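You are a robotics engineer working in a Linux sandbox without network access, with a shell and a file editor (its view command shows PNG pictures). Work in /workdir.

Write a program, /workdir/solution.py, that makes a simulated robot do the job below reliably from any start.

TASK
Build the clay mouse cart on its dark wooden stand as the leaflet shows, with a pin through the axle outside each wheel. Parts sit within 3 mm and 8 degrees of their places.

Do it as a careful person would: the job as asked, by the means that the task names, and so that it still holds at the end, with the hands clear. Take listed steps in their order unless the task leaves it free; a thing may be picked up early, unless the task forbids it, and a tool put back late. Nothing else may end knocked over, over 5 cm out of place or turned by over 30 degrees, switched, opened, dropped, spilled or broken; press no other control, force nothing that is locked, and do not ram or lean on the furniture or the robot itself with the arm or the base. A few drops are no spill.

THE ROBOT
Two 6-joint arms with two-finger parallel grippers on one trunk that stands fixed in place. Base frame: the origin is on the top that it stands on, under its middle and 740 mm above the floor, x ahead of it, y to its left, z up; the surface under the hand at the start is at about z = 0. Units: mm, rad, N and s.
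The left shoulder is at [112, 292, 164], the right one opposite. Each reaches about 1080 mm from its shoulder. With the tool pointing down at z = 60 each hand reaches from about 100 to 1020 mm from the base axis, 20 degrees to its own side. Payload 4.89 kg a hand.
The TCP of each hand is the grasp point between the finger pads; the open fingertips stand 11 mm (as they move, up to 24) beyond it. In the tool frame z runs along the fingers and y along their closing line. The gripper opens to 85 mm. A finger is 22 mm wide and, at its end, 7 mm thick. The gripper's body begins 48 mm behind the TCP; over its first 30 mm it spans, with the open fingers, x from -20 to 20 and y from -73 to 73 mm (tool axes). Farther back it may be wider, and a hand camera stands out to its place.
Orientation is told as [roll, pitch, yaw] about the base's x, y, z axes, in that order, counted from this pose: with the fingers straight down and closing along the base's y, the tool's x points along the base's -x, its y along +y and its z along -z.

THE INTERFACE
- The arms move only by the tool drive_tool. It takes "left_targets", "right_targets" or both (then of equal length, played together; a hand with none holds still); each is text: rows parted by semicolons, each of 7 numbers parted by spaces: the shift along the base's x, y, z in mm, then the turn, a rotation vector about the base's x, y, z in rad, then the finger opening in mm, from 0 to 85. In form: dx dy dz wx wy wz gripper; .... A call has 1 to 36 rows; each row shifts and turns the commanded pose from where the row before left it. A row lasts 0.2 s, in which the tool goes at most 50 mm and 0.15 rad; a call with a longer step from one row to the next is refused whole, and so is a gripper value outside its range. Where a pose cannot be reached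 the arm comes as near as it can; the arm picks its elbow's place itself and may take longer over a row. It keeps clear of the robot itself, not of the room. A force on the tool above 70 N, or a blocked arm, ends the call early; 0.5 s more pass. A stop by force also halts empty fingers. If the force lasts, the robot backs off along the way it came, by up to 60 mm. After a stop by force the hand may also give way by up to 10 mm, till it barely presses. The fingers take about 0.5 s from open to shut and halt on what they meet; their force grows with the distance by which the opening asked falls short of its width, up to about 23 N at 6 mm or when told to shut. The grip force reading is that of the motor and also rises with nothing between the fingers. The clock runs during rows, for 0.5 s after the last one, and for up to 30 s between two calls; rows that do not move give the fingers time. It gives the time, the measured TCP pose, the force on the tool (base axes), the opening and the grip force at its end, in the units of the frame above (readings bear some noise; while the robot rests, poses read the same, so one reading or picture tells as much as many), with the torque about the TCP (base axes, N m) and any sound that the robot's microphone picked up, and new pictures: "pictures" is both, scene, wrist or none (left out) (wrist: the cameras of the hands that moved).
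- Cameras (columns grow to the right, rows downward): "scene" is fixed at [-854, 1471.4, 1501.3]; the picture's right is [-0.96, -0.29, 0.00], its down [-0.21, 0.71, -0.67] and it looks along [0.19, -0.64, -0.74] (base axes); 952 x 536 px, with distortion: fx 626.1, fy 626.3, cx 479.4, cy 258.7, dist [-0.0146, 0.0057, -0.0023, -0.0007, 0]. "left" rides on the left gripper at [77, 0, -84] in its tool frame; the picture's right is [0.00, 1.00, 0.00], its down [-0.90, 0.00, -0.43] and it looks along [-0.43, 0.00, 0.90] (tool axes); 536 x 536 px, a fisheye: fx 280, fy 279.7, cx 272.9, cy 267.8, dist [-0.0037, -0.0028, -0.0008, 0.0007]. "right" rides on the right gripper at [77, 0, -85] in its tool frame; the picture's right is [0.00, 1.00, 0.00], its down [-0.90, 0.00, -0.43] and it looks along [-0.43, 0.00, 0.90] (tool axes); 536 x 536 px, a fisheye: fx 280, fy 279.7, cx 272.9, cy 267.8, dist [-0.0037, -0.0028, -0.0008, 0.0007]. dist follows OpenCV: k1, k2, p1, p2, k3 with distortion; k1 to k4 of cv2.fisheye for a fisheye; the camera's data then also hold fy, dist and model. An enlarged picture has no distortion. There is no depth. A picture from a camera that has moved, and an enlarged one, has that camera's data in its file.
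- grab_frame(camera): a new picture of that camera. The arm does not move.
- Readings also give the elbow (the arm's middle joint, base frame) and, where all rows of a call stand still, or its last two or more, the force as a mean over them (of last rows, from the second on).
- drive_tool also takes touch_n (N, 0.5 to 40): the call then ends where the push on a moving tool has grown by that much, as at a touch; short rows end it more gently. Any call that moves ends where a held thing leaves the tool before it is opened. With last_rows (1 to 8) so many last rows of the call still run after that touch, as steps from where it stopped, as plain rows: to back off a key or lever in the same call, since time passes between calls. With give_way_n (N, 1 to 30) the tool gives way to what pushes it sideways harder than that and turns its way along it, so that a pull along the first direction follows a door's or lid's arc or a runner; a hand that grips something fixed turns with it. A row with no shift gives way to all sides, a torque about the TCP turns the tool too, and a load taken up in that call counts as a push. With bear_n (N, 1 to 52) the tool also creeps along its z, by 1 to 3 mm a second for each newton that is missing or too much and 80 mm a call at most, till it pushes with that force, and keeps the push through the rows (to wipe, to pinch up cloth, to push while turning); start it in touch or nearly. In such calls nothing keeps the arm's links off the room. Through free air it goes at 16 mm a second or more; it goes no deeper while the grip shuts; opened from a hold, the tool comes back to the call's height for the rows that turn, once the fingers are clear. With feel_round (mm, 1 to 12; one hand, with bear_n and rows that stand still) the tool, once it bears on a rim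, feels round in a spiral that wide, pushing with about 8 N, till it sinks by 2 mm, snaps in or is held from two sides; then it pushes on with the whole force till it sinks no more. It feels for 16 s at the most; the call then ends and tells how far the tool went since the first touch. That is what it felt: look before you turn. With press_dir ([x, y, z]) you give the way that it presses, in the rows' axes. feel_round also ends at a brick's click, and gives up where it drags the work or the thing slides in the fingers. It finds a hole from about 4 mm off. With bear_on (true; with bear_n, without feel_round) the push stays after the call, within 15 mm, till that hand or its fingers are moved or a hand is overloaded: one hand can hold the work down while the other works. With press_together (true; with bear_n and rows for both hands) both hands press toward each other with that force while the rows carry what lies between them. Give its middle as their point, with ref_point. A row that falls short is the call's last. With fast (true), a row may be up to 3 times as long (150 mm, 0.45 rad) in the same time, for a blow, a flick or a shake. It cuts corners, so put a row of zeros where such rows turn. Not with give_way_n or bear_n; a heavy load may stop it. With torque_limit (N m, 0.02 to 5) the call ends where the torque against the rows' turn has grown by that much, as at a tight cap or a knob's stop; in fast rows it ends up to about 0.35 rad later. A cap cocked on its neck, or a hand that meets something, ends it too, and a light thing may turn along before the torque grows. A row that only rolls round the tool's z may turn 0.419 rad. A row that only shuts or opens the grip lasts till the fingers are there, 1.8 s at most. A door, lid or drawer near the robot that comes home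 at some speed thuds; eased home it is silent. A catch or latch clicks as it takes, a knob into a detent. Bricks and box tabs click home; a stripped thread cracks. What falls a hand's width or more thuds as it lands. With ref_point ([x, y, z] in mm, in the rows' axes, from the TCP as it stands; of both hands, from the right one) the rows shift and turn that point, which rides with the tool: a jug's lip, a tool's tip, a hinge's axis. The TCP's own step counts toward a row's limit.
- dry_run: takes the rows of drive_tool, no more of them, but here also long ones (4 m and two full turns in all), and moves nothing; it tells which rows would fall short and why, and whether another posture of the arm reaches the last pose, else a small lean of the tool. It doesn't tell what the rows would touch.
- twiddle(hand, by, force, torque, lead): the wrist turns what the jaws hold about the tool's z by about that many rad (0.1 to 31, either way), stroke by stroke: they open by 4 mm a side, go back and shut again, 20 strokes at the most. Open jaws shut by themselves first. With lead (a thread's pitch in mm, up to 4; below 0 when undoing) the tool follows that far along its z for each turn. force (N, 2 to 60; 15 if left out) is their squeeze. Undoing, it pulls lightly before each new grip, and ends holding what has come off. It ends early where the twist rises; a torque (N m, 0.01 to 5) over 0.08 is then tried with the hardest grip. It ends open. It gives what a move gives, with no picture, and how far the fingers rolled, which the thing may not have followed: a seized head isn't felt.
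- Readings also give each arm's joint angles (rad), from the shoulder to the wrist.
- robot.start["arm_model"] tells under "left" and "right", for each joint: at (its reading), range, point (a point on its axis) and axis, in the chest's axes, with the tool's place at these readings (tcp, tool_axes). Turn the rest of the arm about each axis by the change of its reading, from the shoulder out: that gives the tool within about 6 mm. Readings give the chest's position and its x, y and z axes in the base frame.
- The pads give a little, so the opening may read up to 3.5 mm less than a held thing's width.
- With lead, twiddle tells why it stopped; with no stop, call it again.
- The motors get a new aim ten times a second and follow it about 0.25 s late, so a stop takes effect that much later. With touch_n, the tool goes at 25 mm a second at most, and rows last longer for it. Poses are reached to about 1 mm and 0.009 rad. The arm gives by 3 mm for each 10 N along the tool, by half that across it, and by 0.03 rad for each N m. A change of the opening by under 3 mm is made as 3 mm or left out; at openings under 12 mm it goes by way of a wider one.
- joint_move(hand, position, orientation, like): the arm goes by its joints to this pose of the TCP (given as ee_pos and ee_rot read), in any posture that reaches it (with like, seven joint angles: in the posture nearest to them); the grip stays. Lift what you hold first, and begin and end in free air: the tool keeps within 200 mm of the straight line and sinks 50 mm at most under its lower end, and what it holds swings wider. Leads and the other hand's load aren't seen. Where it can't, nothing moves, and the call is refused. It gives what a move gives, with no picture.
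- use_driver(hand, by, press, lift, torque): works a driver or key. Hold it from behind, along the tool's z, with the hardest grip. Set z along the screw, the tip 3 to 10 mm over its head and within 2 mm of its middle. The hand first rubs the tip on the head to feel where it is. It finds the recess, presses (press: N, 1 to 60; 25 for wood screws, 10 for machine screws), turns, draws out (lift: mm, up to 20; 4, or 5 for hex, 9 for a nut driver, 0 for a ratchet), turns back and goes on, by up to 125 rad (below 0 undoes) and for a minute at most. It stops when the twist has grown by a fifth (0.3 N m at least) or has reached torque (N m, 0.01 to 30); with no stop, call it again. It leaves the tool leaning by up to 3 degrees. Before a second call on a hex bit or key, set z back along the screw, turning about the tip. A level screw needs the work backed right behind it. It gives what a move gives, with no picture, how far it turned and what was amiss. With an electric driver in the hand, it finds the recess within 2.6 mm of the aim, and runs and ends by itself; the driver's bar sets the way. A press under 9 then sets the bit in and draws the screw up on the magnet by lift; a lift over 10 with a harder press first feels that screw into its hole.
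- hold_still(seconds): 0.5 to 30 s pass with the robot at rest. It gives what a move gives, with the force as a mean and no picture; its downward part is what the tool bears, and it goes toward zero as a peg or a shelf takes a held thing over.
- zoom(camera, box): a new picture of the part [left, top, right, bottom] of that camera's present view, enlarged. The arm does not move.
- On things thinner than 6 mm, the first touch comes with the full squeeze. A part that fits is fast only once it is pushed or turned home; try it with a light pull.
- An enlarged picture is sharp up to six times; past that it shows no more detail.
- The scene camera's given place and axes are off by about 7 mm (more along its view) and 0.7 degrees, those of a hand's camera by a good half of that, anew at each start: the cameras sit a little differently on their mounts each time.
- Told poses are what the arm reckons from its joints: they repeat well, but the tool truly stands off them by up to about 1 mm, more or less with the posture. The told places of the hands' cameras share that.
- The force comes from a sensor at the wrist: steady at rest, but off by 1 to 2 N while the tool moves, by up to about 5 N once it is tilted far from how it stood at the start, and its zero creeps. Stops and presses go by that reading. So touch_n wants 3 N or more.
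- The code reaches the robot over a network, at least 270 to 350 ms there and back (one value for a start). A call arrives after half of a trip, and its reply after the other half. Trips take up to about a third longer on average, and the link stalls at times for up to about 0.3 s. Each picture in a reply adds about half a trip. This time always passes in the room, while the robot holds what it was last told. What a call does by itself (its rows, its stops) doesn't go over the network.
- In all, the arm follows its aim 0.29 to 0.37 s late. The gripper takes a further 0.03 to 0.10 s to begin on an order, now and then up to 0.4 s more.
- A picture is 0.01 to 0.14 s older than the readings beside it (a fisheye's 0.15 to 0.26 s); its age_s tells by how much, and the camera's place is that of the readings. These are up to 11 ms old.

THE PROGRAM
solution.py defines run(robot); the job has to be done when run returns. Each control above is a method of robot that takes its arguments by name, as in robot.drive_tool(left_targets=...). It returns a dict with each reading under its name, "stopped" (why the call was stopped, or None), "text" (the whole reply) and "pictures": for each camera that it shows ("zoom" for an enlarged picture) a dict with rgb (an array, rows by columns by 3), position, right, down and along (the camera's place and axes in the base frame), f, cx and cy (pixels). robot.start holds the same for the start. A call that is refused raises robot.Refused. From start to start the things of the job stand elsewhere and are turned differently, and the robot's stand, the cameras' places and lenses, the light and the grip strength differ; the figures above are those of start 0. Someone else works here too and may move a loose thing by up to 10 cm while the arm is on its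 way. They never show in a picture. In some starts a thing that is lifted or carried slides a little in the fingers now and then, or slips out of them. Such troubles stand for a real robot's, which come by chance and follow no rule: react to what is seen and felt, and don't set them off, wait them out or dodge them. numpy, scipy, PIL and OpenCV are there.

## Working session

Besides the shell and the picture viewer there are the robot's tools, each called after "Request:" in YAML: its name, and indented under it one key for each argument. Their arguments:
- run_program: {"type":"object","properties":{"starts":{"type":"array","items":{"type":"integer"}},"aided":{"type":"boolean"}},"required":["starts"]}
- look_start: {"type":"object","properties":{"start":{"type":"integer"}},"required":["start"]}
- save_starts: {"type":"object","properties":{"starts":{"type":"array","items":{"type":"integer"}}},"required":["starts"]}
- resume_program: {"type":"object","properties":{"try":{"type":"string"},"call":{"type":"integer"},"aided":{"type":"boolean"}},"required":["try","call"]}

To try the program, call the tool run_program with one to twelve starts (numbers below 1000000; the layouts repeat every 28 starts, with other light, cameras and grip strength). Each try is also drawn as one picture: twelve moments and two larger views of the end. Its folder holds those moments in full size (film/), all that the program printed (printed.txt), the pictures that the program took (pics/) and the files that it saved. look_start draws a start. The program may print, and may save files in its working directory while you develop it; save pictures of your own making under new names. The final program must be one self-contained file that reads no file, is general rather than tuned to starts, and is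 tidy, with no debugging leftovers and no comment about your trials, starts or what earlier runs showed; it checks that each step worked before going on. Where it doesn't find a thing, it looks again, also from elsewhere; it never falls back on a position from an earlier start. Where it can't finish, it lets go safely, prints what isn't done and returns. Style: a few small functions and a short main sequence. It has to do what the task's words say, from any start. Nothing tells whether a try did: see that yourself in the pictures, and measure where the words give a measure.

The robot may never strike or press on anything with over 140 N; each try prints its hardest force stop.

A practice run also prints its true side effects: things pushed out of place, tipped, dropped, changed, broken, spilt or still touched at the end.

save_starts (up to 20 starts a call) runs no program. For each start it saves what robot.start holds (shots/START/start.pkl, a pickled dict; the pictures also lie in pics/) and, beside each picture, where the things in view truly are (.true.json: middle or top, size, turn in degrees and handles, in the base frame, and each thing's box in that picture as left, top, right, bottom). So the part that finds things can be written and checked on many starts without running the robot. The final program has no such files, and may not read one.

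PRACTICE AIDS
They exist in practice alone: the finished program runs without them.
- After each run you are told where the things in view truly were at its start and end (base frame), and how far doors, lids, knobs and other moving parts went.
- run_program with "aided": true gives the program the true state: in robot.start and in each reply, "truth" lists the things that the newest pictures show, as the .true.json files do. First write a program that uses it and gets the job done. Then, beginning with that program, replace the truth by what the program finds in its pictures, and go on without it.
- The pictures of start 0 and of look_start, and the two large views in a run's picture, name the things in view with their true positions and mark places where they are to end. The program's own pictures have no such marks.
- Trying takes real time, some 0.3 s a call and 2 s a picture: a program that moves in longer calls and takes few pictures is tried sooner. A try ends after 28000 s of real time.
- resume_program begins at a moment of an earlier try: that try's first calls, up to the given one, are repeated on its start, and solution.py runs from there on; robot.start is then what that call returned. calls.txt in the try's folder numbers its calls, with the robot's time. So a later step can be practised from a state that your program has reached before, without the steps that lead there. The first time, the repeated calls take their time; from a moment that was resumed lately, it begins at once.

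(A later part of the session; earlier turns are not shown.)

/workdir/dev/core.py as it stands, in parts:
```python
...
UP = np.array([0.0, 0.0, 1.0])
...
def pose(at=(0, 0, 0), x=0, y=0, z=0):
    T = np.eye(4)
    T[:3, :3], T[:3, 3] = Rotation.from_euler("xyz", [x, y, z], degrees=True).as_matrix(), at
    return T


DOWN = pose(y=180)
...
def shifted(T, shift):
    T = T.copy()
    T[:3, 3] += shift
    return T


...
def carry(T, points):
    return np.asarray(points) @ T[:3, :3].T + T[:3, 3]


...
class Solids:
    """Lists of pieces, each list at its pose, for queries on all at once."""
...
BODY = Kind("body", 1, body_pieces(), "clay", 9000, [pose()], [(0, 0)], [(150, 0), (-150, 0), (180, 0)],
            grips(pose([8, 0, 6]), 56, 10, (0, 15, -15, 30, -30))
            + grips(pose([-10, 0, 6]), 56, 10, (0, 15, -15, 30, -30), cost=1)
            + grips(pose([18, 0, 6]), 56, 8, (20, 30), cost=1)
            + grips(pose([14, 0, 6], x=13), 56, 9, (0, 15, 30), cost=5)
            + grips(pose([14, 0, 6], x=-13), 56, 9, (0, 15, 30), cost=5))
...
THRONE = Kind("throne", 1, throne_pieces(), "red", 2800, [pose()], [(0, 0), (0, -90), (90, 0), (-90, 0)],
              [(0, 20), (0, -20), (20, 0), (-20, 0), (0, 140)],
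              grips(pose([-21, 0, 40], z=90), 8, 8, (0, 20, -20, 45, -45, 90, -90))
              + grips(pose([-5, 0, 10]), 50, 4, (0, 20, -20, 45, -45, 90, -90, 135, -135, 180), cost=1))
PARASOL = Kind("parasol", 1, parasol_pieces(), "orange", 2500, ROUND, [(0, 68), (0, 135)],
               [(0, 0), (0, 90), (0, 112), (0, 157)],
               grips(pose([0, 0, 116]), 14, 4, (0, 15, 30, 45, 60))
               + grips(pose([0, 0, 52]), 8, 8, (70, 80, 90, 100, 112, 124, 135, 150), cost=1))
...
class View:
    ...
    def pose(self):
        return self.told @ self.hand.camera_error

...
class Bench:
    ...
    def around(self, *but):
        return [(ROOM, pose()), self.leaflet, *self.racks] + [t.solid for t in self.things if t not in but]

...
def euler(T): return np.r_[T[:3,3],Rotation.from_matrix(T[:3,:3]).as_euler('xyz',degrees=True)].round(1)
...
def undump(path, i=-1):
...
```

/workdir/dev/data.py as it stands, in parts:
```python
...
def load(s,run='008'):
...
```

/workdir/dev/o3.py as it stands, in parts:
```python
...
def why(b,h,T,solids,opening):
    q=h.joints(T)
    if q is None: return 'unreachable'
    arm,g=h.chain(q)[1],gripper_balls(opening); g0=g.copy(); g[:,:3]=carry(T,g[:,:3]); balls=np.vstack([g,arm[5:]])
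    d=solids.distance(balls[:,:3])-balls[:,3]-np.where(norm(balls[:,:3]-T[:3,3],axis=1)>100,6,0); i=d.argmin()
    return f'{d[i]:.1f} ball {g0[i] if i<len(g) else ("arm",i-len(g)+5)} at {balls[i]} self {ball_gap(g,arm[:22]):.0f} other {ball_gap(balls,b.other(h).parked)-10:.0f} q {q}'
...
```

```bash
cd /workdir; cat src/s5.py src/s6.py
```

```text
# ---------------------------------------------------------------------------- planning

HOVER, RUN_UP, STAND_OFF = 5, 8, 45
LIFT = 40 * UP
BOARD_LEVEL = [Piece(None, box([0, -600, 0], [700, 800, BOARD_TOP]))]


@dataclass
class Reach:
    """A way for a hand to hold a part at a pose, and the opening with which it comes or goes."""
    cost: float
    hand: Hand
    grip: Grip
    pose: np.ndarray
    opening: float


def base_pose(bench, slot):
    """Where the slot's base is, or will be."""
    if not bench.known(STAND):
        raise Setback("the stand is not in sight")
    if slot.base is STAND or occupant(bench, SLOTS[0]):
        return bench.known(slot.base)[0].pose
    return goal(bench, SLOTS[0])


def goal(bench, slot):
    return base_pose(bench, slot) @ slot.pose


def way_out(bench, slot):
    """The shift that takes a part well clear of its slot."""
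    way = base_pose(bench, slot)[:3, :3] @ slot.way_out
    return way + (HOVER + RUN_UP) * unit(way)


def misfit(kind, T, place):
    """By how many mm and degrees a part at T is off its place."""
    axes = [0, 2] if len(kind.twins) == 1 else [2]
    turn = min(max(angle(T[:3, axis], (place @ twin)[:3, axis]) for axis in axes) for twin in kind.twins)
    return norm(carry(T, kind.middle) - carry(place, kind.middle)), turn


def occupant(bench, slot, within=(4, 10)):
    place = goal(bench, slot)
    return next((t for t in bench.known(slot.kind) if np.less(misfit(t.kind, t.pose, place), within).all()), None)


def open_slots(bench):
    return [slot for slot in SLOTS if not (bench.known(STAND) and occupant(bench, slot))]


def loose_things(bench):
    mounted = [occupant(bench, slot) for slot in SLOTS if bench.known(STAND)]
    return [thing for thing in bench.things if thing not in mounted and thing.kind is not STAND]


def strain(bench, hand, T):
    """How awkward a tool pose is, obstacles aside."""
    tilt = angle(T[:3, 2], -UP)
    q = hand.joints(T) if tilt < 100 else None
    if q is None:
        return np.inf
    margin = np.minimum(q - JOINT_RANGES[:, 0], JOINT_RANGES[:, 1] - q).min()
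    return (tilt / 45) ** 2 + 0.1 / margin + 0.7 * (hand is not bench.nearer_hand(T[:3, 3])) + 3 * bench.repeats(T)


def reaches(bench, kind, place, way, but=(), holds=None):
    """The best Reach, if any, for each hand and grip on a part at that place, which leaves it by that way."""
    on_table = carry(place, kind.points)[:, 2].min() < BOARD_TOP / 2
    around = bench.around(*but) + [(bench.boards if on_table else BOARD_LEVEL, pose())]
    others, everything = Solids(around), Solids(around + [(kind.pieces, place)])
    hover = way - RUN_UP * unit(way)
    sight = Solids(around + [(kind.pieces, shifted(place, hover))])
    mouth = place[:3, 3] + hover - (HOVER - 1) * unit(way) + lathe([(2, 0), (6, 0)], 8)

    def reach(cost, hand, grip, T):
        tool, gap = T @ grip.pose, 10
        for shift in (0 * way, way / 3, way * 2 / 3, way, way + LIFT):
            gap = min(gap, bench.clearance(hand, shifted(tool, shift), others, grip.width))
            if gap < 1:
                return None
        room, opening = max((min(bench.clearance(hand, tool @ pose([0, 0, -back]), everything, opening)
                                 for back in np.linspace(0, STAND_OFF, 5)), opening)
                            for opening in np.clip(grip.width + np.array([6, 12, 20]), 16, 85))
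        hidden = way is not LIFT and (sight.entry((shifted(tool, hover) @ CAMERA)[:3, 3], mouth).min(axis=1) < 1).mean()
        return Reach(cost + 3 / gap + 3 / room + 3 * hidden, hand, grip, T, opening) if room > 1 else None

    found = {}
    for hand, grip in holds or product(bench.hands, kind.grips):
        poses = [place @ twin for twin in kind.twins]
        best = None
        for cost, T in sorted(((strain(bench, hand, T @ grip.pose), T) for T in poses), key=lambda pair: pair[0]):
            if cost + 0.7 < (best.cost if best else np.inf):
                best = min(filter(None, (best, reach(cost, hand, grip, T))), key=lambda r: r.cost, default=None)
        if best:
            found[hand, grip] = best
    return found


def cheapest(takes, puts):
    """The cost of the best hold that suits both ends of a move, and that hold."""
    return min(((takes[hold].cost + puts[hold].cost + hold[1].cost, hold) for hold in takes if hold in puts),
               key=lambda pair: pair[0], default=(np.inf, None))


def way_off(bench, thing):
    """The way a thing has to leave: off the slot that it is on, else up."""
    slots = [slot for slot in SLOTS if slot.kind is thing.kind and occupant(bench, slot, (20, 25)) is thing]
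    return way_out(bench, slots[0]) if slots else LIFT


def ways_to_take(bench, thing, but=()):
    way = way_off(bench, thing)
    others = Solids([(ROOM, pose())] + [t.solid for t in loose_things(bench) if t not in (thing, *but)])
    gaps = [others.distance(thing.points + way * part).min() for part in np.linspace(0, 1, 9)]
    return {} if min(gaps) < min(gaps[0], 0) - 1.5 else reaches(bench, thing.kind, thing.pose, way, (thing, *but))


def ways_to_mount(bench, slot, but=(), holds=None):
    return reaches(bench, slot.kind, goal(bench, slot), way_out(bench, slot), but, holds)


def free_spots(bench, near, but):
    """A few points of bare table with room around them, the nearest first."""
    solids, spots = Solids(bench.around(*but)[1:]), []
    inner = TABLE[7:-7, 8:-10].reshape(-1, 3)
    for spot in sorted(inner[solids.distance(inner + 30 * UP) > 90], key=lambda spot: norm(spot - near)):
        if all(norm(spot - other) > 90 for other in spots) and (bench.bare[norm(TABLE - spot, axis=2) < 70] > 0).all():
            spots.append(spot)
    return spots[:5]


def plan_aside(bench, kind, takes, near, but=()):
    """The hold and the Reach for laying a part on the table so that it is easy to mount from there."""
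    slot = next((slot for slot in open_slots(bench) if slot.kind is kind), None)
    mounts = ways_to_mount(bench, slot, but) if slot else {}
    best = np.inf, None, None
    for spot in free_spots(bench, near, but):
        for (x, y), z in product(kind.rests, range(0, 360, 45)):
            T = pose(spot, x, y, z) @ pose(-kind.middle)
            T = shifted(T, (0.5 - carry(T, kind.points)[:, 2].min()) * UP)
            puts = reaches(bench, kind, T, LIFT, but, list(takes))
            cost, hold = cheapest(takes, puts)
            if cost + 4 < best[0]:
                again = cheapest(reaches(bench, kind, T, LIFT, but, list(mounts)), mounts)[0]
                cost += min(again, 30 + angle(T[:3, 2], UP) / 10)
                best = min(best, (cost, hold, puts[hold]), key=lambda plan: plan[0])
        if best[0] < 20:
            break
    return best[1:]


def plan_take(bench, slot, thing):
    """What to pick up, and how: the thing itself to mount or to turn it, or else one that is in its way."""
    takes, mounts = ways_to_take(bench, thing), ways_to_mount(bench, slot, [thing])
    cost, hold = cheapest(takes, mounts)
    note('plan', slot.name, euler(thing.pose), len(takes), len(mounts), round(cost, 1)) #DBG
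    if cost < 14:
        return thing, takes[hold]
    near = [t for t in loose_things(bench) if t is not thing and Solids([t.solid]).distance(thing.points).min() < 90]
    blockers = [t for t in near if cheapest(ways_to_take(bench, thing, [t]), mounts)[0] < min(cost, 14)]
    for other in blockers + [thing] + ([] if takes else near):
        ways = ways_to_take(bench, other)
        aside = plan_aside(bench, other.kind, ways, other.middle, [other])[0] if ways else None
        note('  aside', other.kind.name, len(ways), aside is not None) #DBG
        if aside:
            return other, ways[aside]
    if hold:
        return thing, takes[hold]
    raise Setback(f"there is no way to take the {thing.kind.name}")


# ---------------------------------------------------------------------------- handling

TRIES_PER_SLOT, TRIES_PER_HOLD = 10, 3


def fetch(bench, slot):
    """The nearest loose part for the slot, freshly seen."""
    for _ in range(len(bench.regions) + 2):
        parts = [thing for thing in loose_things(bench) if thing.kind is slot.kind]
        if not parts:
            bench.search()
            continue
        part = min(parts, key=lambda thing: norm(thing.middle - goal(bench, slot)[:3, 3]))
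        bench.scan(bench.nearer_hand(part.middle), part.middle, 190 + 0.6 * part.kind.size)
        if part in loose_things(bench):
            return part
    raise Setback(f"no {slot.kind.name} is in sight")


def confirm(bench, hand, thing):
    """Makes sure that the thing is still where it was seen."""
    view, before = hand.photo(thing.middle, 20 + 1.1 * thing.kind.size), thing.middle
    if bench.track(thing, [view], leeway=(1.5, 1.5, 0.6, 1.5, 1.5, 2)) < FAINT or norm(thing.middle - before) > 4:
        raise Setback(f"the {thing.kind.name} has moved")


def has_lost_load(hand):
    return hand.load is not None and not -4 < hand.width() - hand.load.width < 8


def gauge_load(bench, hand, view):
    """Measures how the part lies between the fingers, where it may have slid; tells whether it shows."""
    load = hand.load
    if has_lost_load(hand):
        raise Setback(f"the {load.kind.name} has slipped out")
    pads, expected = view.tool @ pose([0, 0, fingertip(load.width) - 7]), view.tool @ load.grasped

    def fitted(turn, leeway):
        return fit(load.kind, pads @ pose(y=turn) @ inv(pads) @ expected, [view], bench.around()[1:], leeway, pads)

    firm, firm_share = fitted(0, (1.5, 0.4, 0.4, 1, 1.5, 1))
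    turns = [0] if firm_share > LIKELY else [0, 20, -20, 40, -40]
    slid, slid_share = max((fitted(turn, (3, 0.6, 12, 1.5, 15, 1.5)) for turn in turns), key=lambda pair: pair[1])
    for T, share in ((firm, firm_share), (slid, slid_share)): note('  load', euler(inv(pads) @ T @ inv(expected) @ pads), round(share, 2), hand.width()) #DBG
    if max(firm_share, slid_share) < FAINT:
        return False
    load.pose = inv(view.tool) @ firm
    if slid_share > max(firm_share + 0.1, LIKELY) or misfit(load.kind, firm, expected)[0] > 2:
        load.pose = load.grasped = inv(view.tool) @ slid
    return True


def look_at_load(bench, hand):
    gauge_load(bench, hand, hand.photo(carry(hand.pose, hand.load.middle), 20 + 1.1 * hand.load.kind.size))


def pick(bench, thing, take):
    hand, grip, way = take.hand, take.grip, way_off(bench, thing)
    tool = inv(thing.pose) @ take.pose @ grip.pose
    note('pick', thing.kind.name, hand.name, euler(take.pose @ grip.pose @ DOWN), grip.width, take.opening, hand.reading['time']) #DBG
    bench.tried.append(take.pose @ grip.pose)
    hand.set_opening(take.opening)
    bench.travel(hand, thing.pose @ tool @ pose([0, 0, -STAND_OFF]))
    confirm(bench, hand, thing)
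    if not hand.slide(thing.pose @ tool, step=5, touch_n=5):
        if norm((thing.pose @ tool - hand.pose)[:3, 3]) > 4:
            raise Setback(f"the fingers met something at the {thing.kind.name}")
        hand.slide(hand.pose @ pose([0, 0, -1]))
    confirm(bench, hand, thing)
    hand.set_opening(0)
    note('  width', hand.width(), hand.force()) #DBG
    if not -4 < hand.width() - grip.width < 3:
        hand.set_opening(take.opening)
        raise Setback(f"the fingers did not close on the {thing.kind.name}")
    off = twist_between(pose(), inv(hand.pose) @ thing.pose @ tool)
    grasped = twisted(off * [1, 0, 1, 0, 1, 0]) @ inv(tool)
    hand.load = Load(thing.kind, grasped, grasped, grip.width, thing.pose)
    bench.things.remove(thing)
    if not hand.slide(shifted(hand.pose, way), step=5):
        raise Setback(f"the {thing.kind.name} did not come along")
    look_at_load(bench, hand)
    return hand


def release(bench, hand, opening):
    """Lets go, draws back, and notes where the part has been left."""
    bench.things.append(Thing(hand.load.kind, hand.pose @ hand.load.pose))
    hand.set_opening(opening)
    hand.load = None
    hand.slide(hand.pose @ pose([0, 0, -STAND_OFF]), step=10)


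class Fitting:
    """Puts a held part on its slot, guided by pictures that show both."""

    def __init__(self, bench, hand, slot, place):
        self.bench, self.hand, self.slot = bench, hand, slot
        self.base = bench.known(slot.base)[0]
        self.seen, self.seat = self.base.pose, inv(self.base.pose) @ place
        self.out, self.depth = unit(way_out(bench, slot)), norm(slot.way_out)

    def tool_at(self, distance):
        return shifted(self.base.pose @ self.seat, distance * self.out) @ inv(self.hand.load.pose)

    def miss(self, offset=0):
        """How far the part has still to go in, and how far it is off sideways."""
        shift = (self.hand.pose @ self.hand.load.pose - self.base.pose @ self.seat)[:3, 3] - offset
        return shift @ self.out, norm(np.cross(shift, self.out))

    def gauge(self):
        hand, slot, base = self.hand, self.slot, self.base
        mouth = carry(base.pose, slot.pose[:3, 3] + slot.way_out)
        view = hand.photo(mouth, 40 + 0.9 * slot.kind.size + norm((hand.pose @ hand.load.pose)[:3, 3] - mouth))
        if not gauge_load(self.bench, hand, view):
            raise Setback(f"the {slot.kind.name} does not show in the hand")
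        base.pose = self.seen
        if self.bench.track(base, [view], leeway=(1.5, 1.5, 0.4, 0.4, 0.4, 1)) < LIKELY:
            raise Setback(f"the {base.kind.name} has moved")
        note('  miss', np.array(self.miss()), self.hand.force(), self.hand.reading['stopped'] and 'STOP') #DBG

    def line_up(self, offset):
        """Brings the part before the slot, always from the same side, so that the joints' play doesn't count."""
        for _ in range(5):
            hover = shifted(self.tool_at(self.depth + HOVER), offset)
            start = shifted(hover, RUN_UP * self.out)
            if not self.hand.drive(straight(self.hand.pose, start, 5) + straight(start, hover, 3), touch_n=8):
                raise Setback(f"the {self.slot.kind.name} met something")
            self.gauge()
            if self.miss(offset)[1] < 0.5:
                return

    def push_home(self):
        """Enters by a few mm first, then goes all the way; tells whether the part is home."""
        for distance in (self.depth - 4, 0.4, 0):
            way = (distance - self.miss()[0]) * self.out
            free = self.hand.slide(shifted(self.hand.pose, way), step=1.5, touch_n=5)
            self.gauge()
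            left, aside = self.miss()
            if left < 1.4 or aside > 2 or not free:
                break
        return left < 2.5 and aside < 2

    def draw_out(self):
        if not has_lost_load(self.hand):
            self.hand.slide(shifted(self.hand.pose, (self.depth + HOVER - self.miss()[0]) * self.out), step=3)

    def put_on(self):
        self.bench.travel(self.hand, shifted(self.tool_at(self.depth + HOVER + RUN_UP), LIFT))
        self.gauge()
        for nudge in (0, 0, 1.2, -1.2):
            try:
                self.line_up(nudge * self.hand.pose[:3, 0])
                if self.push_home():
                    return
            except Setback:
                self.draw_out()
                raise
            self.draw_out()
        raise Setback(f"the {self.slot.name} would not go on")


def present_hold(hand):
    return hand, Grip(inv(hand.load.pose), hand.load.width, 0)


def lay_aside(bench, hand):
    """Lays the held part on a free spot of the table, or else back where it was."""
    load, hold = hand.load, present_hold(hand)
    put = plan_aside(bench, load.kind, {hold: Reach(0, *hold, None, 0)}, hand.pose[:3, 3])[1]
    place, opening = (put.pose, put.opening) if put else (load.origin, load.width + 10)
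    tool = place @ inv(load.pose)
    note('aside', put is not None, dump(bench), euler(place), euler(tool @ DOWN), hand.reading['time']) #DBG
    bench.travel(hand, shifted(tool, LIFT))
    look_at_load(bench, hand)
    hand.slide(place @ inv(load.pose), step=2, touch_n=5)
    release(bench, hand, opening)
    bench.scan(hand, carry(place, load.kind.middle), 260)


def inspect(bench, hand):
    bench.scan(hand, goal(bench, SLOTS[0])[:3, 3] + 15 * UP, 250)


def advance(bench, slot):
    """Moves one part: into the slot if that can be done, else aside."""
    hand = next((hand for hand in bench.hands if hand.load), None)
    if hand:
        inspect(bench, bench.other(hand))
    else:
        hand = pick(bench, *plan_take(bench, slot, fetch(bench, slot)))
    hand.load.tries += 1
    hold = present_hold(hand)
    put = ways_to_mount(bench, slot, holds=[hold]).get(hold) if hand.load.kind is slot.kind else None
    if put and hand.load.tries <= TRIES_PER_HOLD:
        note('mount', slot.name, euler(put.pose @ put.grip.pose @ DOWN), put.opening, round(put.cost, 1), hand.reading['time']) #DBG
        bench.tried.append(put.pose @ put.grip.pose)
        Fitting(bench, hand, slot, put.pose).put_on()
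        release(bench, hand, put.opening)
        inspect(bench, hand)
    else:
        lay_aside(bench, hand)


def recover(bench):
    """Takes empty hands up from the table, and notes where a part has been lost."""
    for hand in bench.hands:
        if has_lost_load(hand):
            bench.search_next(hand.load.origin[:3, 3])
            bench.search_next(hand.pose[:3, 3])
            hand.load = None
        if hand.load is None and hand.pose[2, 3] < 150:
            hand.slide(hand.pose @ pose([0, 0, -STAND_OFF]), step=10)


def attempt(bench, step, *arguments):
    """Tells whether a step went without a setback."""
    try:
        step(bench, *arguments)
        return True
    except Setback as setback:
        note('SETBACK', setback, [dump(bench)] + [(str(h.reading['stopped'])[:60], h.reading['time']) for h in bench.hands if 'stopped' in h.reading]) #DBG
        bench.setback = setback
        recover(bench)
        return False


def assemble(bench):
    """Fills the slots in the leaflet's order, till all are filled or one has had its tries."""
    tries = dict.fromkeys(SLOTS, 0)
    while open_slots(bench) and tries[slot := open_slots(bench)[0]] < TRIES_PER_SLOT:
        tries[slot] += 1
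        attempt(bench, advance, slot) if bench.known(STAND) else attempt(bench, Bench.search)


def withdraw(bench, hand):
    """Frees the hand and takes it clear of the work."""
    if hand.load and not attempt(bench, lay_aside, hand) and hand.load:
        hand.slide(shifted(hand.pose, -carry(hand.pose, hand.load.points)[:, 2].min() * UP), step=5, touch_n=5)
        release(bench, hand, hand.load.width + 10)
    attempt(bench, Bench.park, hand)


def run(robot):
    bench = Bench(robot)
    if any(attempt(bench, Bench.get_bearings) for _ in range(3)):
        assemble(bench)
    for hand in sorted(bench.hands, key=lambda hand: hand.load is None):
        withdraw(bench, hand)
    if open_slots(bench):
        print(f"Not done: {', '.join(slot.name for slot in open_slots(bench))}. Last setback: {bench.setback}.")
    dump(bench) #DBG
    note('END', [slot.name for slot in open_slots(bench)]) #DBG
```

```bash
cd /workdir; cat dev/dbg.py dev/ed.py dev/sum.sh; echo ----; cat dev/o3.py dev/t3.py dev/replay.py; ls dev; ls runs | tail -30
```

```text
import pickle, warnings
warnings.simplefilter('ignore')
_log = open('log.txt', 'w')
def note(*a):
    with np.printoptions(precision=2, suppress=True, linewidth=200):
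        print(*a, flush=True, file=_log)
def euler(T): return np.r_[T[:3,3],Rotation.from_matrix(T[:3,:3]).as_euler('xyz',degrees=True)].round(1)
def _strip(r): return dict(r, pictures={k: {a: b for a, b in v.items() if a != 'rgb'} for k, v in (r.get('pictures') or {}).items()})
class _Rec:
    def __init__(s, robot):
        s.robot, s.start, s.Refused, s.f = robot, robot.start, robot.Refused, open('calls.pkl', 'wb')
        pickle.dump(('start', {}, _strip(robot.start)), s.f)
    def __getattr__(s, name):
        def call(**k):
            r = getattr(s.robot, name)(**k)
            pickle.dump((name, k, _strip(r)), s.f); s.f.flush()
            if r.get('stopped') and 'as much as was asked' not in r['stopped']: note('STOPPED', r['stopped'][:150], r['time'])
            return r
        return call
_run = run
def run(robot): _run(_Rec(robot))
_dumps = []
def dump(bench):
    nm = lambda t: (t.kind.name, t.pose)
    d = dict(things=[nm(t) for t in bench.things], leaflet=(bench.leaflet[0][0].points, bench.leaflet[1]), racks=[(r[0][0].points, r[1]) for r in bench.racks], bare=bench.bare, boarded=bench.boarded, bumps=bench.tried,
             hands=[dict(pose=h.pose, opening=h.opening, reading=_strip(h.reading), camera_error=h.camera_error, white=h.white, mounts=h.mounts,
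                         load=h.load and (h.load.kind.name, h.load.pose, h.load.grasped, h.load.width, h.load.origin)) for h in bench.hands])
    _dumps.append(d); pickle.dump(_dumps, open('dumps.pkl', 'wb')); return len(_dumps) - 1
def undump(path, i=-1):
    d = pickle.load(open(path, 'rb'))[i]; K = {k.name: k for k in KINDS}
    class R: start = d['hands'][0]['reading']
    b = Bench(R); b.things = [Thing(K[n], T) for n, T in d['things']]; b.tried = d['bumps']
    if 'boarded' in d: b.bare, b.boarded = d['bare'], d['boarded']; b.map_table([])
    else: b.bare = d['bare'].reshape(57, 121).T
    b.leaflet = [Piece(None, d['leaflet'][0])], d['leaflet'][1]; b.racks = [([Piece(None, p)], T) for p, T in d['racks']]
    for h, e in zip(b.hands, d['hands']):
        vars(h).update(e); h.load = e['load'] and Load(K[e['load'][0]], *e['load'][1:])
    return b
def sub(f,*pairs):
    f='/workdir/src/'+f+'.py'; s=open(f).read()
    for a,b in pairs:
        assert s.count(a)==1,(f,a,s.count(a))
        s=s.replace(a,b)
    open(f,'w').write(s)
#!/bin/bash
for d in /workdir/runs/$1_start*; do echo "== $(basename $d) $(tail -1 $d/calls.txt | cut -d' ' -f2)s: $(grep -E '^(mount|aside|SETBACK|STOPPED|END)' $d/log.txt | sed -E 's/^mount (rear|front) (left|right) (.).*/\3/; s/^mount (....).*/\1/; s/^aside (.).*/ASIDE\1/; s/^SETBACK (.*) \[.*/[\1]/' | tr '\n' ' ' | cut -c1-${2:-700})"; done
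----
from core import *
import core
np.set_printoptions(precision=2,suppress=True,linewidth=200)
core.note=lambda *a:print('   ',*a)
def why(b,h,T,solids,opening):
    q=h.joints(T)
    if q is None: return 'unreachable'
    arm,g=h.chain(q)[1],gripper_balls(opening); g0=g.copy(); g[:,:3]=carry(T,g[:,:3]); balls=np.vstack([g,arm[5:]])
    d=solids.distance(balls[:,:3])-balls[:,3]-np.where(norm(balls[:,:3]-T[:3,3],axis=1)>100,6,0); i=d.argmin()
    return f'{d[i]:.1f} ball {g0[i] if i<len(g) else ("arm",i-len(g)+5)} at {balls[i]} self {ball_gap(g,arm[:22]):.0f} other {ball_gap(balls,b.other(h).parked)-10:.0f} q {q}'
if __name__=='__main__':
    b=undump('../runs/010_start14/dumps.pkl'); th,take=plan_take(b,SLOTS[-1],b.known(PARASOL)[0]); h=take.hand
    G=take.pose@take.grip.pose@pose([0,0,-45]); s=Solids(b.around()); print(h.name,euler(G@DOWN),why(b,h,G,s,30))
    for T in h.swing(h.pose,shifted(G,80*UP)): print(euler(T@DOWN),why(b,h,T,s,30)[:90])
    b=undump('../runs/010_start6/dumps.pkl'); h=b.left; slot=open_slots(b)[0]; print(slot.name); s=Solids(b.around())
    P=goal(b,slot); 
    for tw in WHEEL.twins:
        T=P@tw@inv(h.load.pose)
        if angle(T[:3,2],-UP)<20: print(euler(T@DOWN),why(b,h,T,s,14)); print('     ',why(b,h,T,s,20))
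from data import *
import core,time
from fake import Fake
core.note=lambda *a:print('   ',*a) if a[0]!='seen' and '-v' in sys.argv else None
for s in [int(a) for a in sys.argv[1:] if a!='-v'] or STARTS:
    G,th=load(s); b=Bench(Fake(s)); t0=time.time()
    b.leaflet=leaflet_tent([g for g in G if g[2]==0][0][3]); b.things=th
    b.views=[v for g in G if g[2] for v in g[3]]
    for k in KINDS:
        for g in G:
            if g[2]==420 and len(b.known(k))<k.count: b.things+=recognise(k,g[3],b.known(k),b.around()[1:])[:1]
    b.racks=list(filter(None,map(rack_under,b.things))); out=[]
    for it in range(16):
        if not open_slots(b): break
        slot=open_slots(b)[0]; parts=[t for t in loose_things(b) if t.kind is slot.kind]
        if not parts: out.append('no '+slot.name); break
        part=min(parts,key=lambda t:norm(t.middle-goal(b,slot)[:3,3]))
        try: thing,take=plan_take(b,slot,part)
        except Setback as e: out.append(str(e)); break
        hold=take.hand,take.grip; b.things.remove(thing)
        put=ways_to_mount(b,slot,holds=[hold]).get(hold) if thing.kind is slot.kind else None
        tag=''
        if not put: put=plan_aside(b,thing.kind,{hold:take},thing.middle)[1]; tag='ASIDE%s'%put.pose[:2,3].round()
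        tl=lambda r:angle((r.pose@r.grip.pose)[:3,2],-UP)
        out.append(f"{thing.kind.name[:3]}{take.hand.name[0].upper()}{thing.kind.grips.index(take.grip)} {take.cost:.0f}+{put.cost:.0f}"+(f" t{tl(take):.0f}/{tl(put):.0f}" if max(tl(take),tl(put))>8 else '')+tag)
        b.things.append(Thing(thing.kind,put.pose))
    print(s,'%.0fs'%(time.time()-t0),' | '.join(out),flush=True)
"""replay.py RUN [module]: replays a recorded try offline; returns bench at the end of the record"""
import sys,glob,pickle,importlib.util,os,numpy as np
from PIL import Image
class End(BaseException): pass
class Replay:
    class Refused(Exception): pass
    def __init__(s,d,until=1e9):
        s.rec=[];f=open(d+'/calls.pkl','rb'); s.until=until
        while 1:
            try: s.rec.append(pickle.load(f))
            except EOFError: break
        s.start=s.rec[0][2]; s.i=0; s.pics=iter(sorted(glob.glob(d+'/pics/*_zoom.png'),key=lambda p:int(os.path.basename(p).split('_')[0])))
    def __getattr__(s,name):
        def call(**k):
            s.i+=1
            if s.i>=len(s.rec) or s.rec[s.i][2].get('time',0)>s.until: raise End()
            n,kk,r=s.rec[s.i]
            if n!=name: print('DIVERGED',s.i,n,name,r.get('time')); raise End()
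            if n=='zoom': r['pictures']['zoom']['rgb']=np.array(Image.open(next(s.pics)).convert('RGB'))
            return r
        return call
def module(path):
    sp=importlib.util.spec_from_file_location('sol',path); m=importlib.util.module_from_spec(sp); sys.modules['sol']=m; sp.loader.exec_module(m); return m
def replay(run,path=None,until=1e9,hook=None):
    d='/workdir/runs/'+run; os.chdir('/tmp'); m=module(path or d+'/solution.py'); box=[]
    init=m.Bench.__init__
    def spy(s,r): init(s,r); box.append(s)
    m.Bench.__init__=spy; m.views=[]; ph=m.Hand.photo
    def photo(s,*a): v=ph(s,*a); v.time=s.reading.get('time'); m.views.append(v); return v
    m.Hand.photo=photo
    if hook: hook(m)
    try: m._run(Replay(d,until))
    except End: pass
    except m.Setback as e: print('raised',e)
    return m,box[0]
body.pkl
calls.py
cls.py
col.py
core.py
crop.py
data.py
dbg.py
e1.py
e2.py
e3.py
ed.py
fake.py
k0.py
kin0.py
lib0.py
log.txt
m_body.py
m_rest.py
moved.py
o.png
o1.py
o2.py
o3.py
o4.py
o5.py
o6.py
o7.py
pp.py
qs.npy
rect.py
rect2.py
replay.py
short.py
show.py
sum.sh
t0.py
t0b.py
t1.py
t2.py
t3.py
t_collect.py
tri.py
vis0.py
010_start10
010_start12
010_start14
010_start3
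010_start6
010_start8
011_start0
011_start1
011_start14
011_start16
011_start17
011_start2
011_start23
011_start26
011_start5
011_start6
011_start7
011_start9
012_start31
012_start32
012_start35
012_start36
012_start37
012_start38
012_start39
012_start40
012_start41
012_start43
012_start46
012_start54
```

View /workdir/start0/pics/000_scene.png

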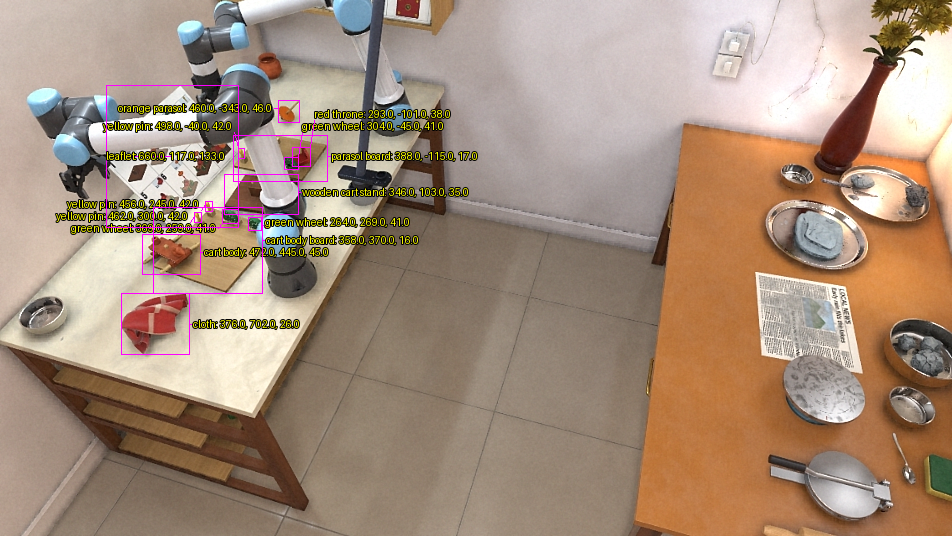

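```bash
cd /workdir/dev; export OMP_NUM_THREADS=1 OPENBLAS_NUM_THREADS=1; cat > o8.py <<'E'
from o3 import *
b=undump('../runs/012_start35/dumps.pkl',0)
print([ (t.kind.name,euler(t.pose)) for t in b.things if t.kind in (THRONE,BODY,PARASOL)])
import pickle
D=pickle.load(open('../runs/012_start35/dumps.pkl','rb')); print(len(D))
for i in range(len(D)):
    b=undump('../runs/012_start35/dumps.pkl',i); h=b.left; print(i,euler(h.pose@DOWN),h.load and h.load.kind.name)
b=undump('../runs/012_start35/dumps.pkl',1); h=b.left; s=Solids(b.around())
for z in range(0,200,25): print(z,why(b,h,shifted(h.pose,z*UP),s,8))
E
python o8.py; grep -n -E 'SETBACK|^plan|^pick' ../runs/012_start35/log.txt | tail -22 | cut -c1-170
```

```text
[('throne', array([ 198.2, -105.2,   10.8,  -14.9,   14.7,  124.3])), ('parasol', array([ 382.3, -245.1,   89.1,  167.8,   43.8,  -10.9])), ('body', array([320.9, 154.9,  60.4,   0.2,  -0.1, 178.7]))]
17
0 [ 192.6 -116.2   71.4  -15.1    5.    33.3] None
1 [ 192.7 -117.3   69.3   14.8   -2.6 -145.5] None
2 [ 199.5 -112.6   68.1  -17.3   29.4   25.7] None
3 [ 197.7 -113.2   68.4   17.2  -27.2 -152.9] None
4 [400.  620.8 330.6  -0.4  -0.    0.1] None
5 [ 355.5 -241.8   96.3   36.7   15.5 -148.4] parasol
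6 [ 355.5 -241.8   96.3   36.7   15.5 -148.4] parasol
7 [ 355.5 -241.8   96.3   36.7   15.5 -148.4] parasol
8 [ 355.5 -241.8   96.3   36.7   15.5 -148.4] parasol
9 [ 355.5 -241.8   96.3   36.7   15.5 -148.4] parasol
10 [ 355.5 -241.8   96.3   36.7   15.5 -148.4] parasol
11 [ 355.5 -241.8   96.3   36.7   15.5 -148.4] parasol
12 [ 355.5 -241.8   96.3   36.7   15.5 -148.4] parasol
13 [ 355.5 -241.8   96.3   36.7   15.5 -148.4] parasol
14 [ 355.5 -241.8   96.3   36.7   15.5 -148.4] parasol
15 [ 355.5 -241.8   96.3   36.7   15.5 -148.4] parasol
16 [400.6 619.8 330.3   0.    0.1   0. ] None
0 -0.7 ball [ 7.5  -7.2   2.48  3.5 ] at [ 195.17 -107.94   64.68    3.5 ] self 188 other 92 q [-1.08  0.28  2.14  2.68  1.56 -1.46]
25 3.1 ball [ 7.5  -7.2  20.98  3.5 ] at [ 197.18 -112.29   71.82    3.5 ] self 190 other 94 q [-1.08  0.23  2.12  2.61  1.56 -1.46]
50 26.9 ball [ 7.5   7.2  20.98  3.5 ] at [ 205.2  -123.67  100.49    3.5 ] self 193 other 99 q [-1.08  0.19  2.09  2.54  1.56 -1.46]
75 28.6 ball ('arm', np.int64(28)) at [120.61  24.66 352.13  46.  ] self 195 other 107 q [-1.08  0.14  2.06  2.47  1.56 -1.46]
100 28.6 ball ('arm', np.int64(28)) at [120.61  24.66 377.13  46.  ] self 197 other 118 q [-1.08  0.11  2.03  2.4   1.56 -1.46]
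125 28.6 ball ('arm', np.int64(28)) at [120.61  24.66 402.13  46.  ] self 198 other 114 q [-1.08  0.07  1.99  2.33  1.56 -1.46]
150 28.6 ball ('arm', np.int64(28)) at [120.61  24.66 427.13  46.  ] self 199 other 102 q [-1.08  0.05  1.95  2.26  1.56 -1.46]
175 28.6 ball ('arm', np.int64(28)) at [120.61  24.66 452.13  46.  ] self 200 other 93 q [-1.08  0.02  1.91  2.19  1.56 -1.46]
412:plan throne [ 197.6 -105.4   11.5  -15.2   13.9  125.1] 7 30 6.5
413:pick throne left [ 200.1 -112.9   67.9  -16.    28.8   27.3] 8 28 816.4
417:SETBACK the fingers did not close on the throne [2, ('None', 28.7), ('None', 831.9)]
419:plan throne [ 198.  -105.4   11.8  -16.8   14.6  124.6] 7 30 6.5
420:pick throne left [ 198.8 -113.3   68.2   16.4  -27.2 -153.1] 8 28 847.0
424:SETBACK the fingers did not close on the throne [3, ('None', 28.7), ('None', 865.3)]
426:plan throne [ 197.8 -105.7   11.9  -15.5   14.7  124.8] 7 30 8.0
427:pick throne left [ 194.5 -113.1   38.9  -15.1   -4.6  130.1] 50 70 883.4
478:plan parasol [ 381.6 -245.4   88.4  169.7   43.9   -8.8] 22 26 inf
480:pick parasol right [ 337.4 -239.3   62.3  -35.1  -37.2   -2.3] 8 28 972.6
491:plan parasol [ 475.2 -239.7    1.5  -45.7   60.4  135.2] 25 26 4.5
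492:pick parasol left [ 356.4 -241.1   57.3   36.8   16.3 -148.2] 14 34 963.7
499:SETBACK there is no way for the left hand [5, ('None', 1083.3), ('None', 1103.9)]
500:SETBACK there is no way for the left hand [6, ('None', 1083.3), ('None', 1103.9)]
501:SETBACK there is no way for the left hand [7, ('None', 1083.3), ('None', 1103.9)]
502:SETBACK there is no way for the left hand [8, ('None', 1083.3), ('None', 1103.9)]
503:SETBACK there is no way for the left hand [9, ('None', 1083.3), ('None', 1103.9)]
504:SETBACK there is no way for the left hand [10, ('None', 1083.3), ('None', 1103.9)]
505:SETBACK there is no way for the left hand [11, ('None', 1083.3), ('None', 1103.9)]
506:SETBACK there is no way for the left hand [12, ('None', 1083.3), ('None', 1103.9)]
507:SETBACK there is no way for the left hand [13, ('None', 1083.3), ('None', 1103.9)]
509:SETBACK there is no way for the left hand [15, ('None', 1083.3), ('None', 1103.9)]
```

```bash
cd /workdir/dev; export OMP_NUM_THREADS=1 OPENBLAS_NUM_THREADS=1; cat > o8.py <<'E'
from o3 import *
b=undump('../runs/012_start35/dumps.pkl',6); h=b.left; s=Solids(b.around())
for z in range(0,200,25):
    T=shifted(h.pose,z*UP); print(z,carry(T,h.load.points)[:,2].min().round(),why(b,h,T,s,14))
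print(b.right.parked.round())
for home in ((400,-260,330),(400,-330,300),(380,-380,250),(330,-330,300),(400,-300,400),(450,-350,330),(400,-400,200),(300,-400,200),(480,-380,280)):
    T=pose(home)@DOWN; print(home,why(b,b.right,T,s,85))
E
python o8.py
```

```text
0 37.0 32.9 ball ('arm', np.int64(15)) at [ 50.53 138.93 516.19  60.  ] self 163 other 50 q [-1.04  0.59  1.82  3.07  1.8  -1.72]
25 62.0 46.6 ball ('arm', np.int64(15)) at [ 42.54 152.61 526.38  60.  ] self 166 other 38 q [-1.04  0.55  1.81  3.02  1.8  -1.72]
50 87.0 59.9 ball ('arm', np.int64(15)) at [ 34.8  165.85 535.35  60.  ] self 169 other 29 q [-1.04  0.51  1.8   2.96  1.8  -1.72]
75 112.0 72.5 ball ('arm', np.int64(15)) at [ 27.4  178.52 543.14  60.  ] self 172 other 19 q [-1.04  0.47  1.78  2.9   1.8  -1.72]
100 137.0 84.5 ball ('arm', np.int64(15)) at [ 20.41 190.48 549.84  60.  ] self 175 other -3 q [-1.04  0.43  1.76  2.84  1.8  -1.72]
125 162.0 95.6 ball ('arm', np.int64(15)) at [ 13.9  201.61 555.54  60.  ] self 178 other -25 q [-1.04  0.4   1.73  2.78  1.8  -1.72]
150 187.0 103.4 ball ('arm', np.int64(28)) at [195.44 -77.29 372.38  46.  ] self 181 other -44 q [-1.04  0.37  1.7   2.73  1.8  -1.72]
175 212.0 103.4 ball ('arm', np.int64(28)) at [195.44 -77.29 397.38  46.  ] self 183 other -60 q [-1.04  0.34  1.67  2.66  1.8  -1.72]
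[[  60. -420.   34.   65.]
 [  60. -420.   99.   65.]
 [  60. -420.  164.   65.]
 [  55. -350.  164.   65.]
 [  50. -282.  164.   65.]
 [  50. -282.  164.   52.]
 [  30. -284.  221.   52.]
 [   9. -285.  279.   52.]
 [ -11. -287.  336.   52.]
 [ -31. -288.  393.   52.]
 [ -51. -290.  450.   52.]
 [ -71. -291.  508.   52.]
 [ -91. -293.  565.   52.]
 [ -82. -411.  565.   60.]
 [ -87. -346.  565.   60.]
 [ -92. -281.  565.   60.]
 [ -81. -424.  565.   42.]
 [ -32. -420.  566.   42.]
 [  17. -416.  567.   42.]
 [  65. -413.  568.   42.]
 [ 114. -409.  568.   42.]
 [ 163. -405.  569.   42.]
 [ 212. -402.  570.   42.]
 [ 261. -398.  571.   42.]
 [ 310. -394.  572.   42.]
 [ 311. -416.  572.   46.]
 [ 308. -367.  572.   46.]
 [ 304. -317.  572.   46.]
 [ 300. -268.  572.   46.]
 [ 400. -260.  572.   62.]
 [ 400. -260.  400.  110.]]
(400, -260, 330) 10.3 ball ('arm', np.int64(13)) at [ -82.18 -410.66  564.9    60.  ] self 189 other 416 q [ 0.08 -0.34  1.89  1.55  1.57 -0.08]
(400, -330, 300) 0.0 ball ('arm', np.int64(25)) at [ 281.25 -464.53  542.     46.  ] self 185 other 384 q [-0.13 -0.4   2.01  1.6   1.57  0.13]
(380, -380, 250) -50.0 ball ('arm', np.int64(25)) at [ 239.97 -492.21  492.     46.  ] self 189 other 355 q [-0.3  -0.48  2.18  1.7   1.57  0.3 ]
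(330, -330, 300) 0.0 ball ('arm', np.int64(25)) at [ 206.43 -460.12  542.     46.  ] self 176 other 399 q [-0.17 -0.6   2.1   1.5   1.57  0.17]
(400, -300, 400) -9.7 ball ('arm', np.int64(25)) at [ 293.91 -444.72  642.     46.  ] self 168 other 397 q [-0.04 -0.36  1.72  1.37  1.57  0.04]
(450, -350, 330) -7.3 ball ('arm', np.int64(25)) at [ 326.57 -480.26  572.     46.  ] self 182 other 371 q [-0.17 -0.28  1.86  1.57  1.57  0.17]
(400, -400, 200) -71.3 ball ('arm', np.int64(25)) at [ 255.44 -506.31  442.     46.  ] self 185 other 346 q [-0.35 -0.39  2.26  1.87  1.57  0.35]
(300, -400, 200) -46.7 ball ('arm', np.int64(25)) at [ 140.24 -481.72  442.     46.  ] self 100 other 318 q [-0.51 -0.75  2.41  1.65  1.57  0.51]
(480, -380, 280) -29.5 ball ('arm', np.int64(25)) at [ 348.88 -502.51  522.     46.  ] self 192 other 363 q [-0.23 -0.21  1.93  1.72  1.57  0.23]
```

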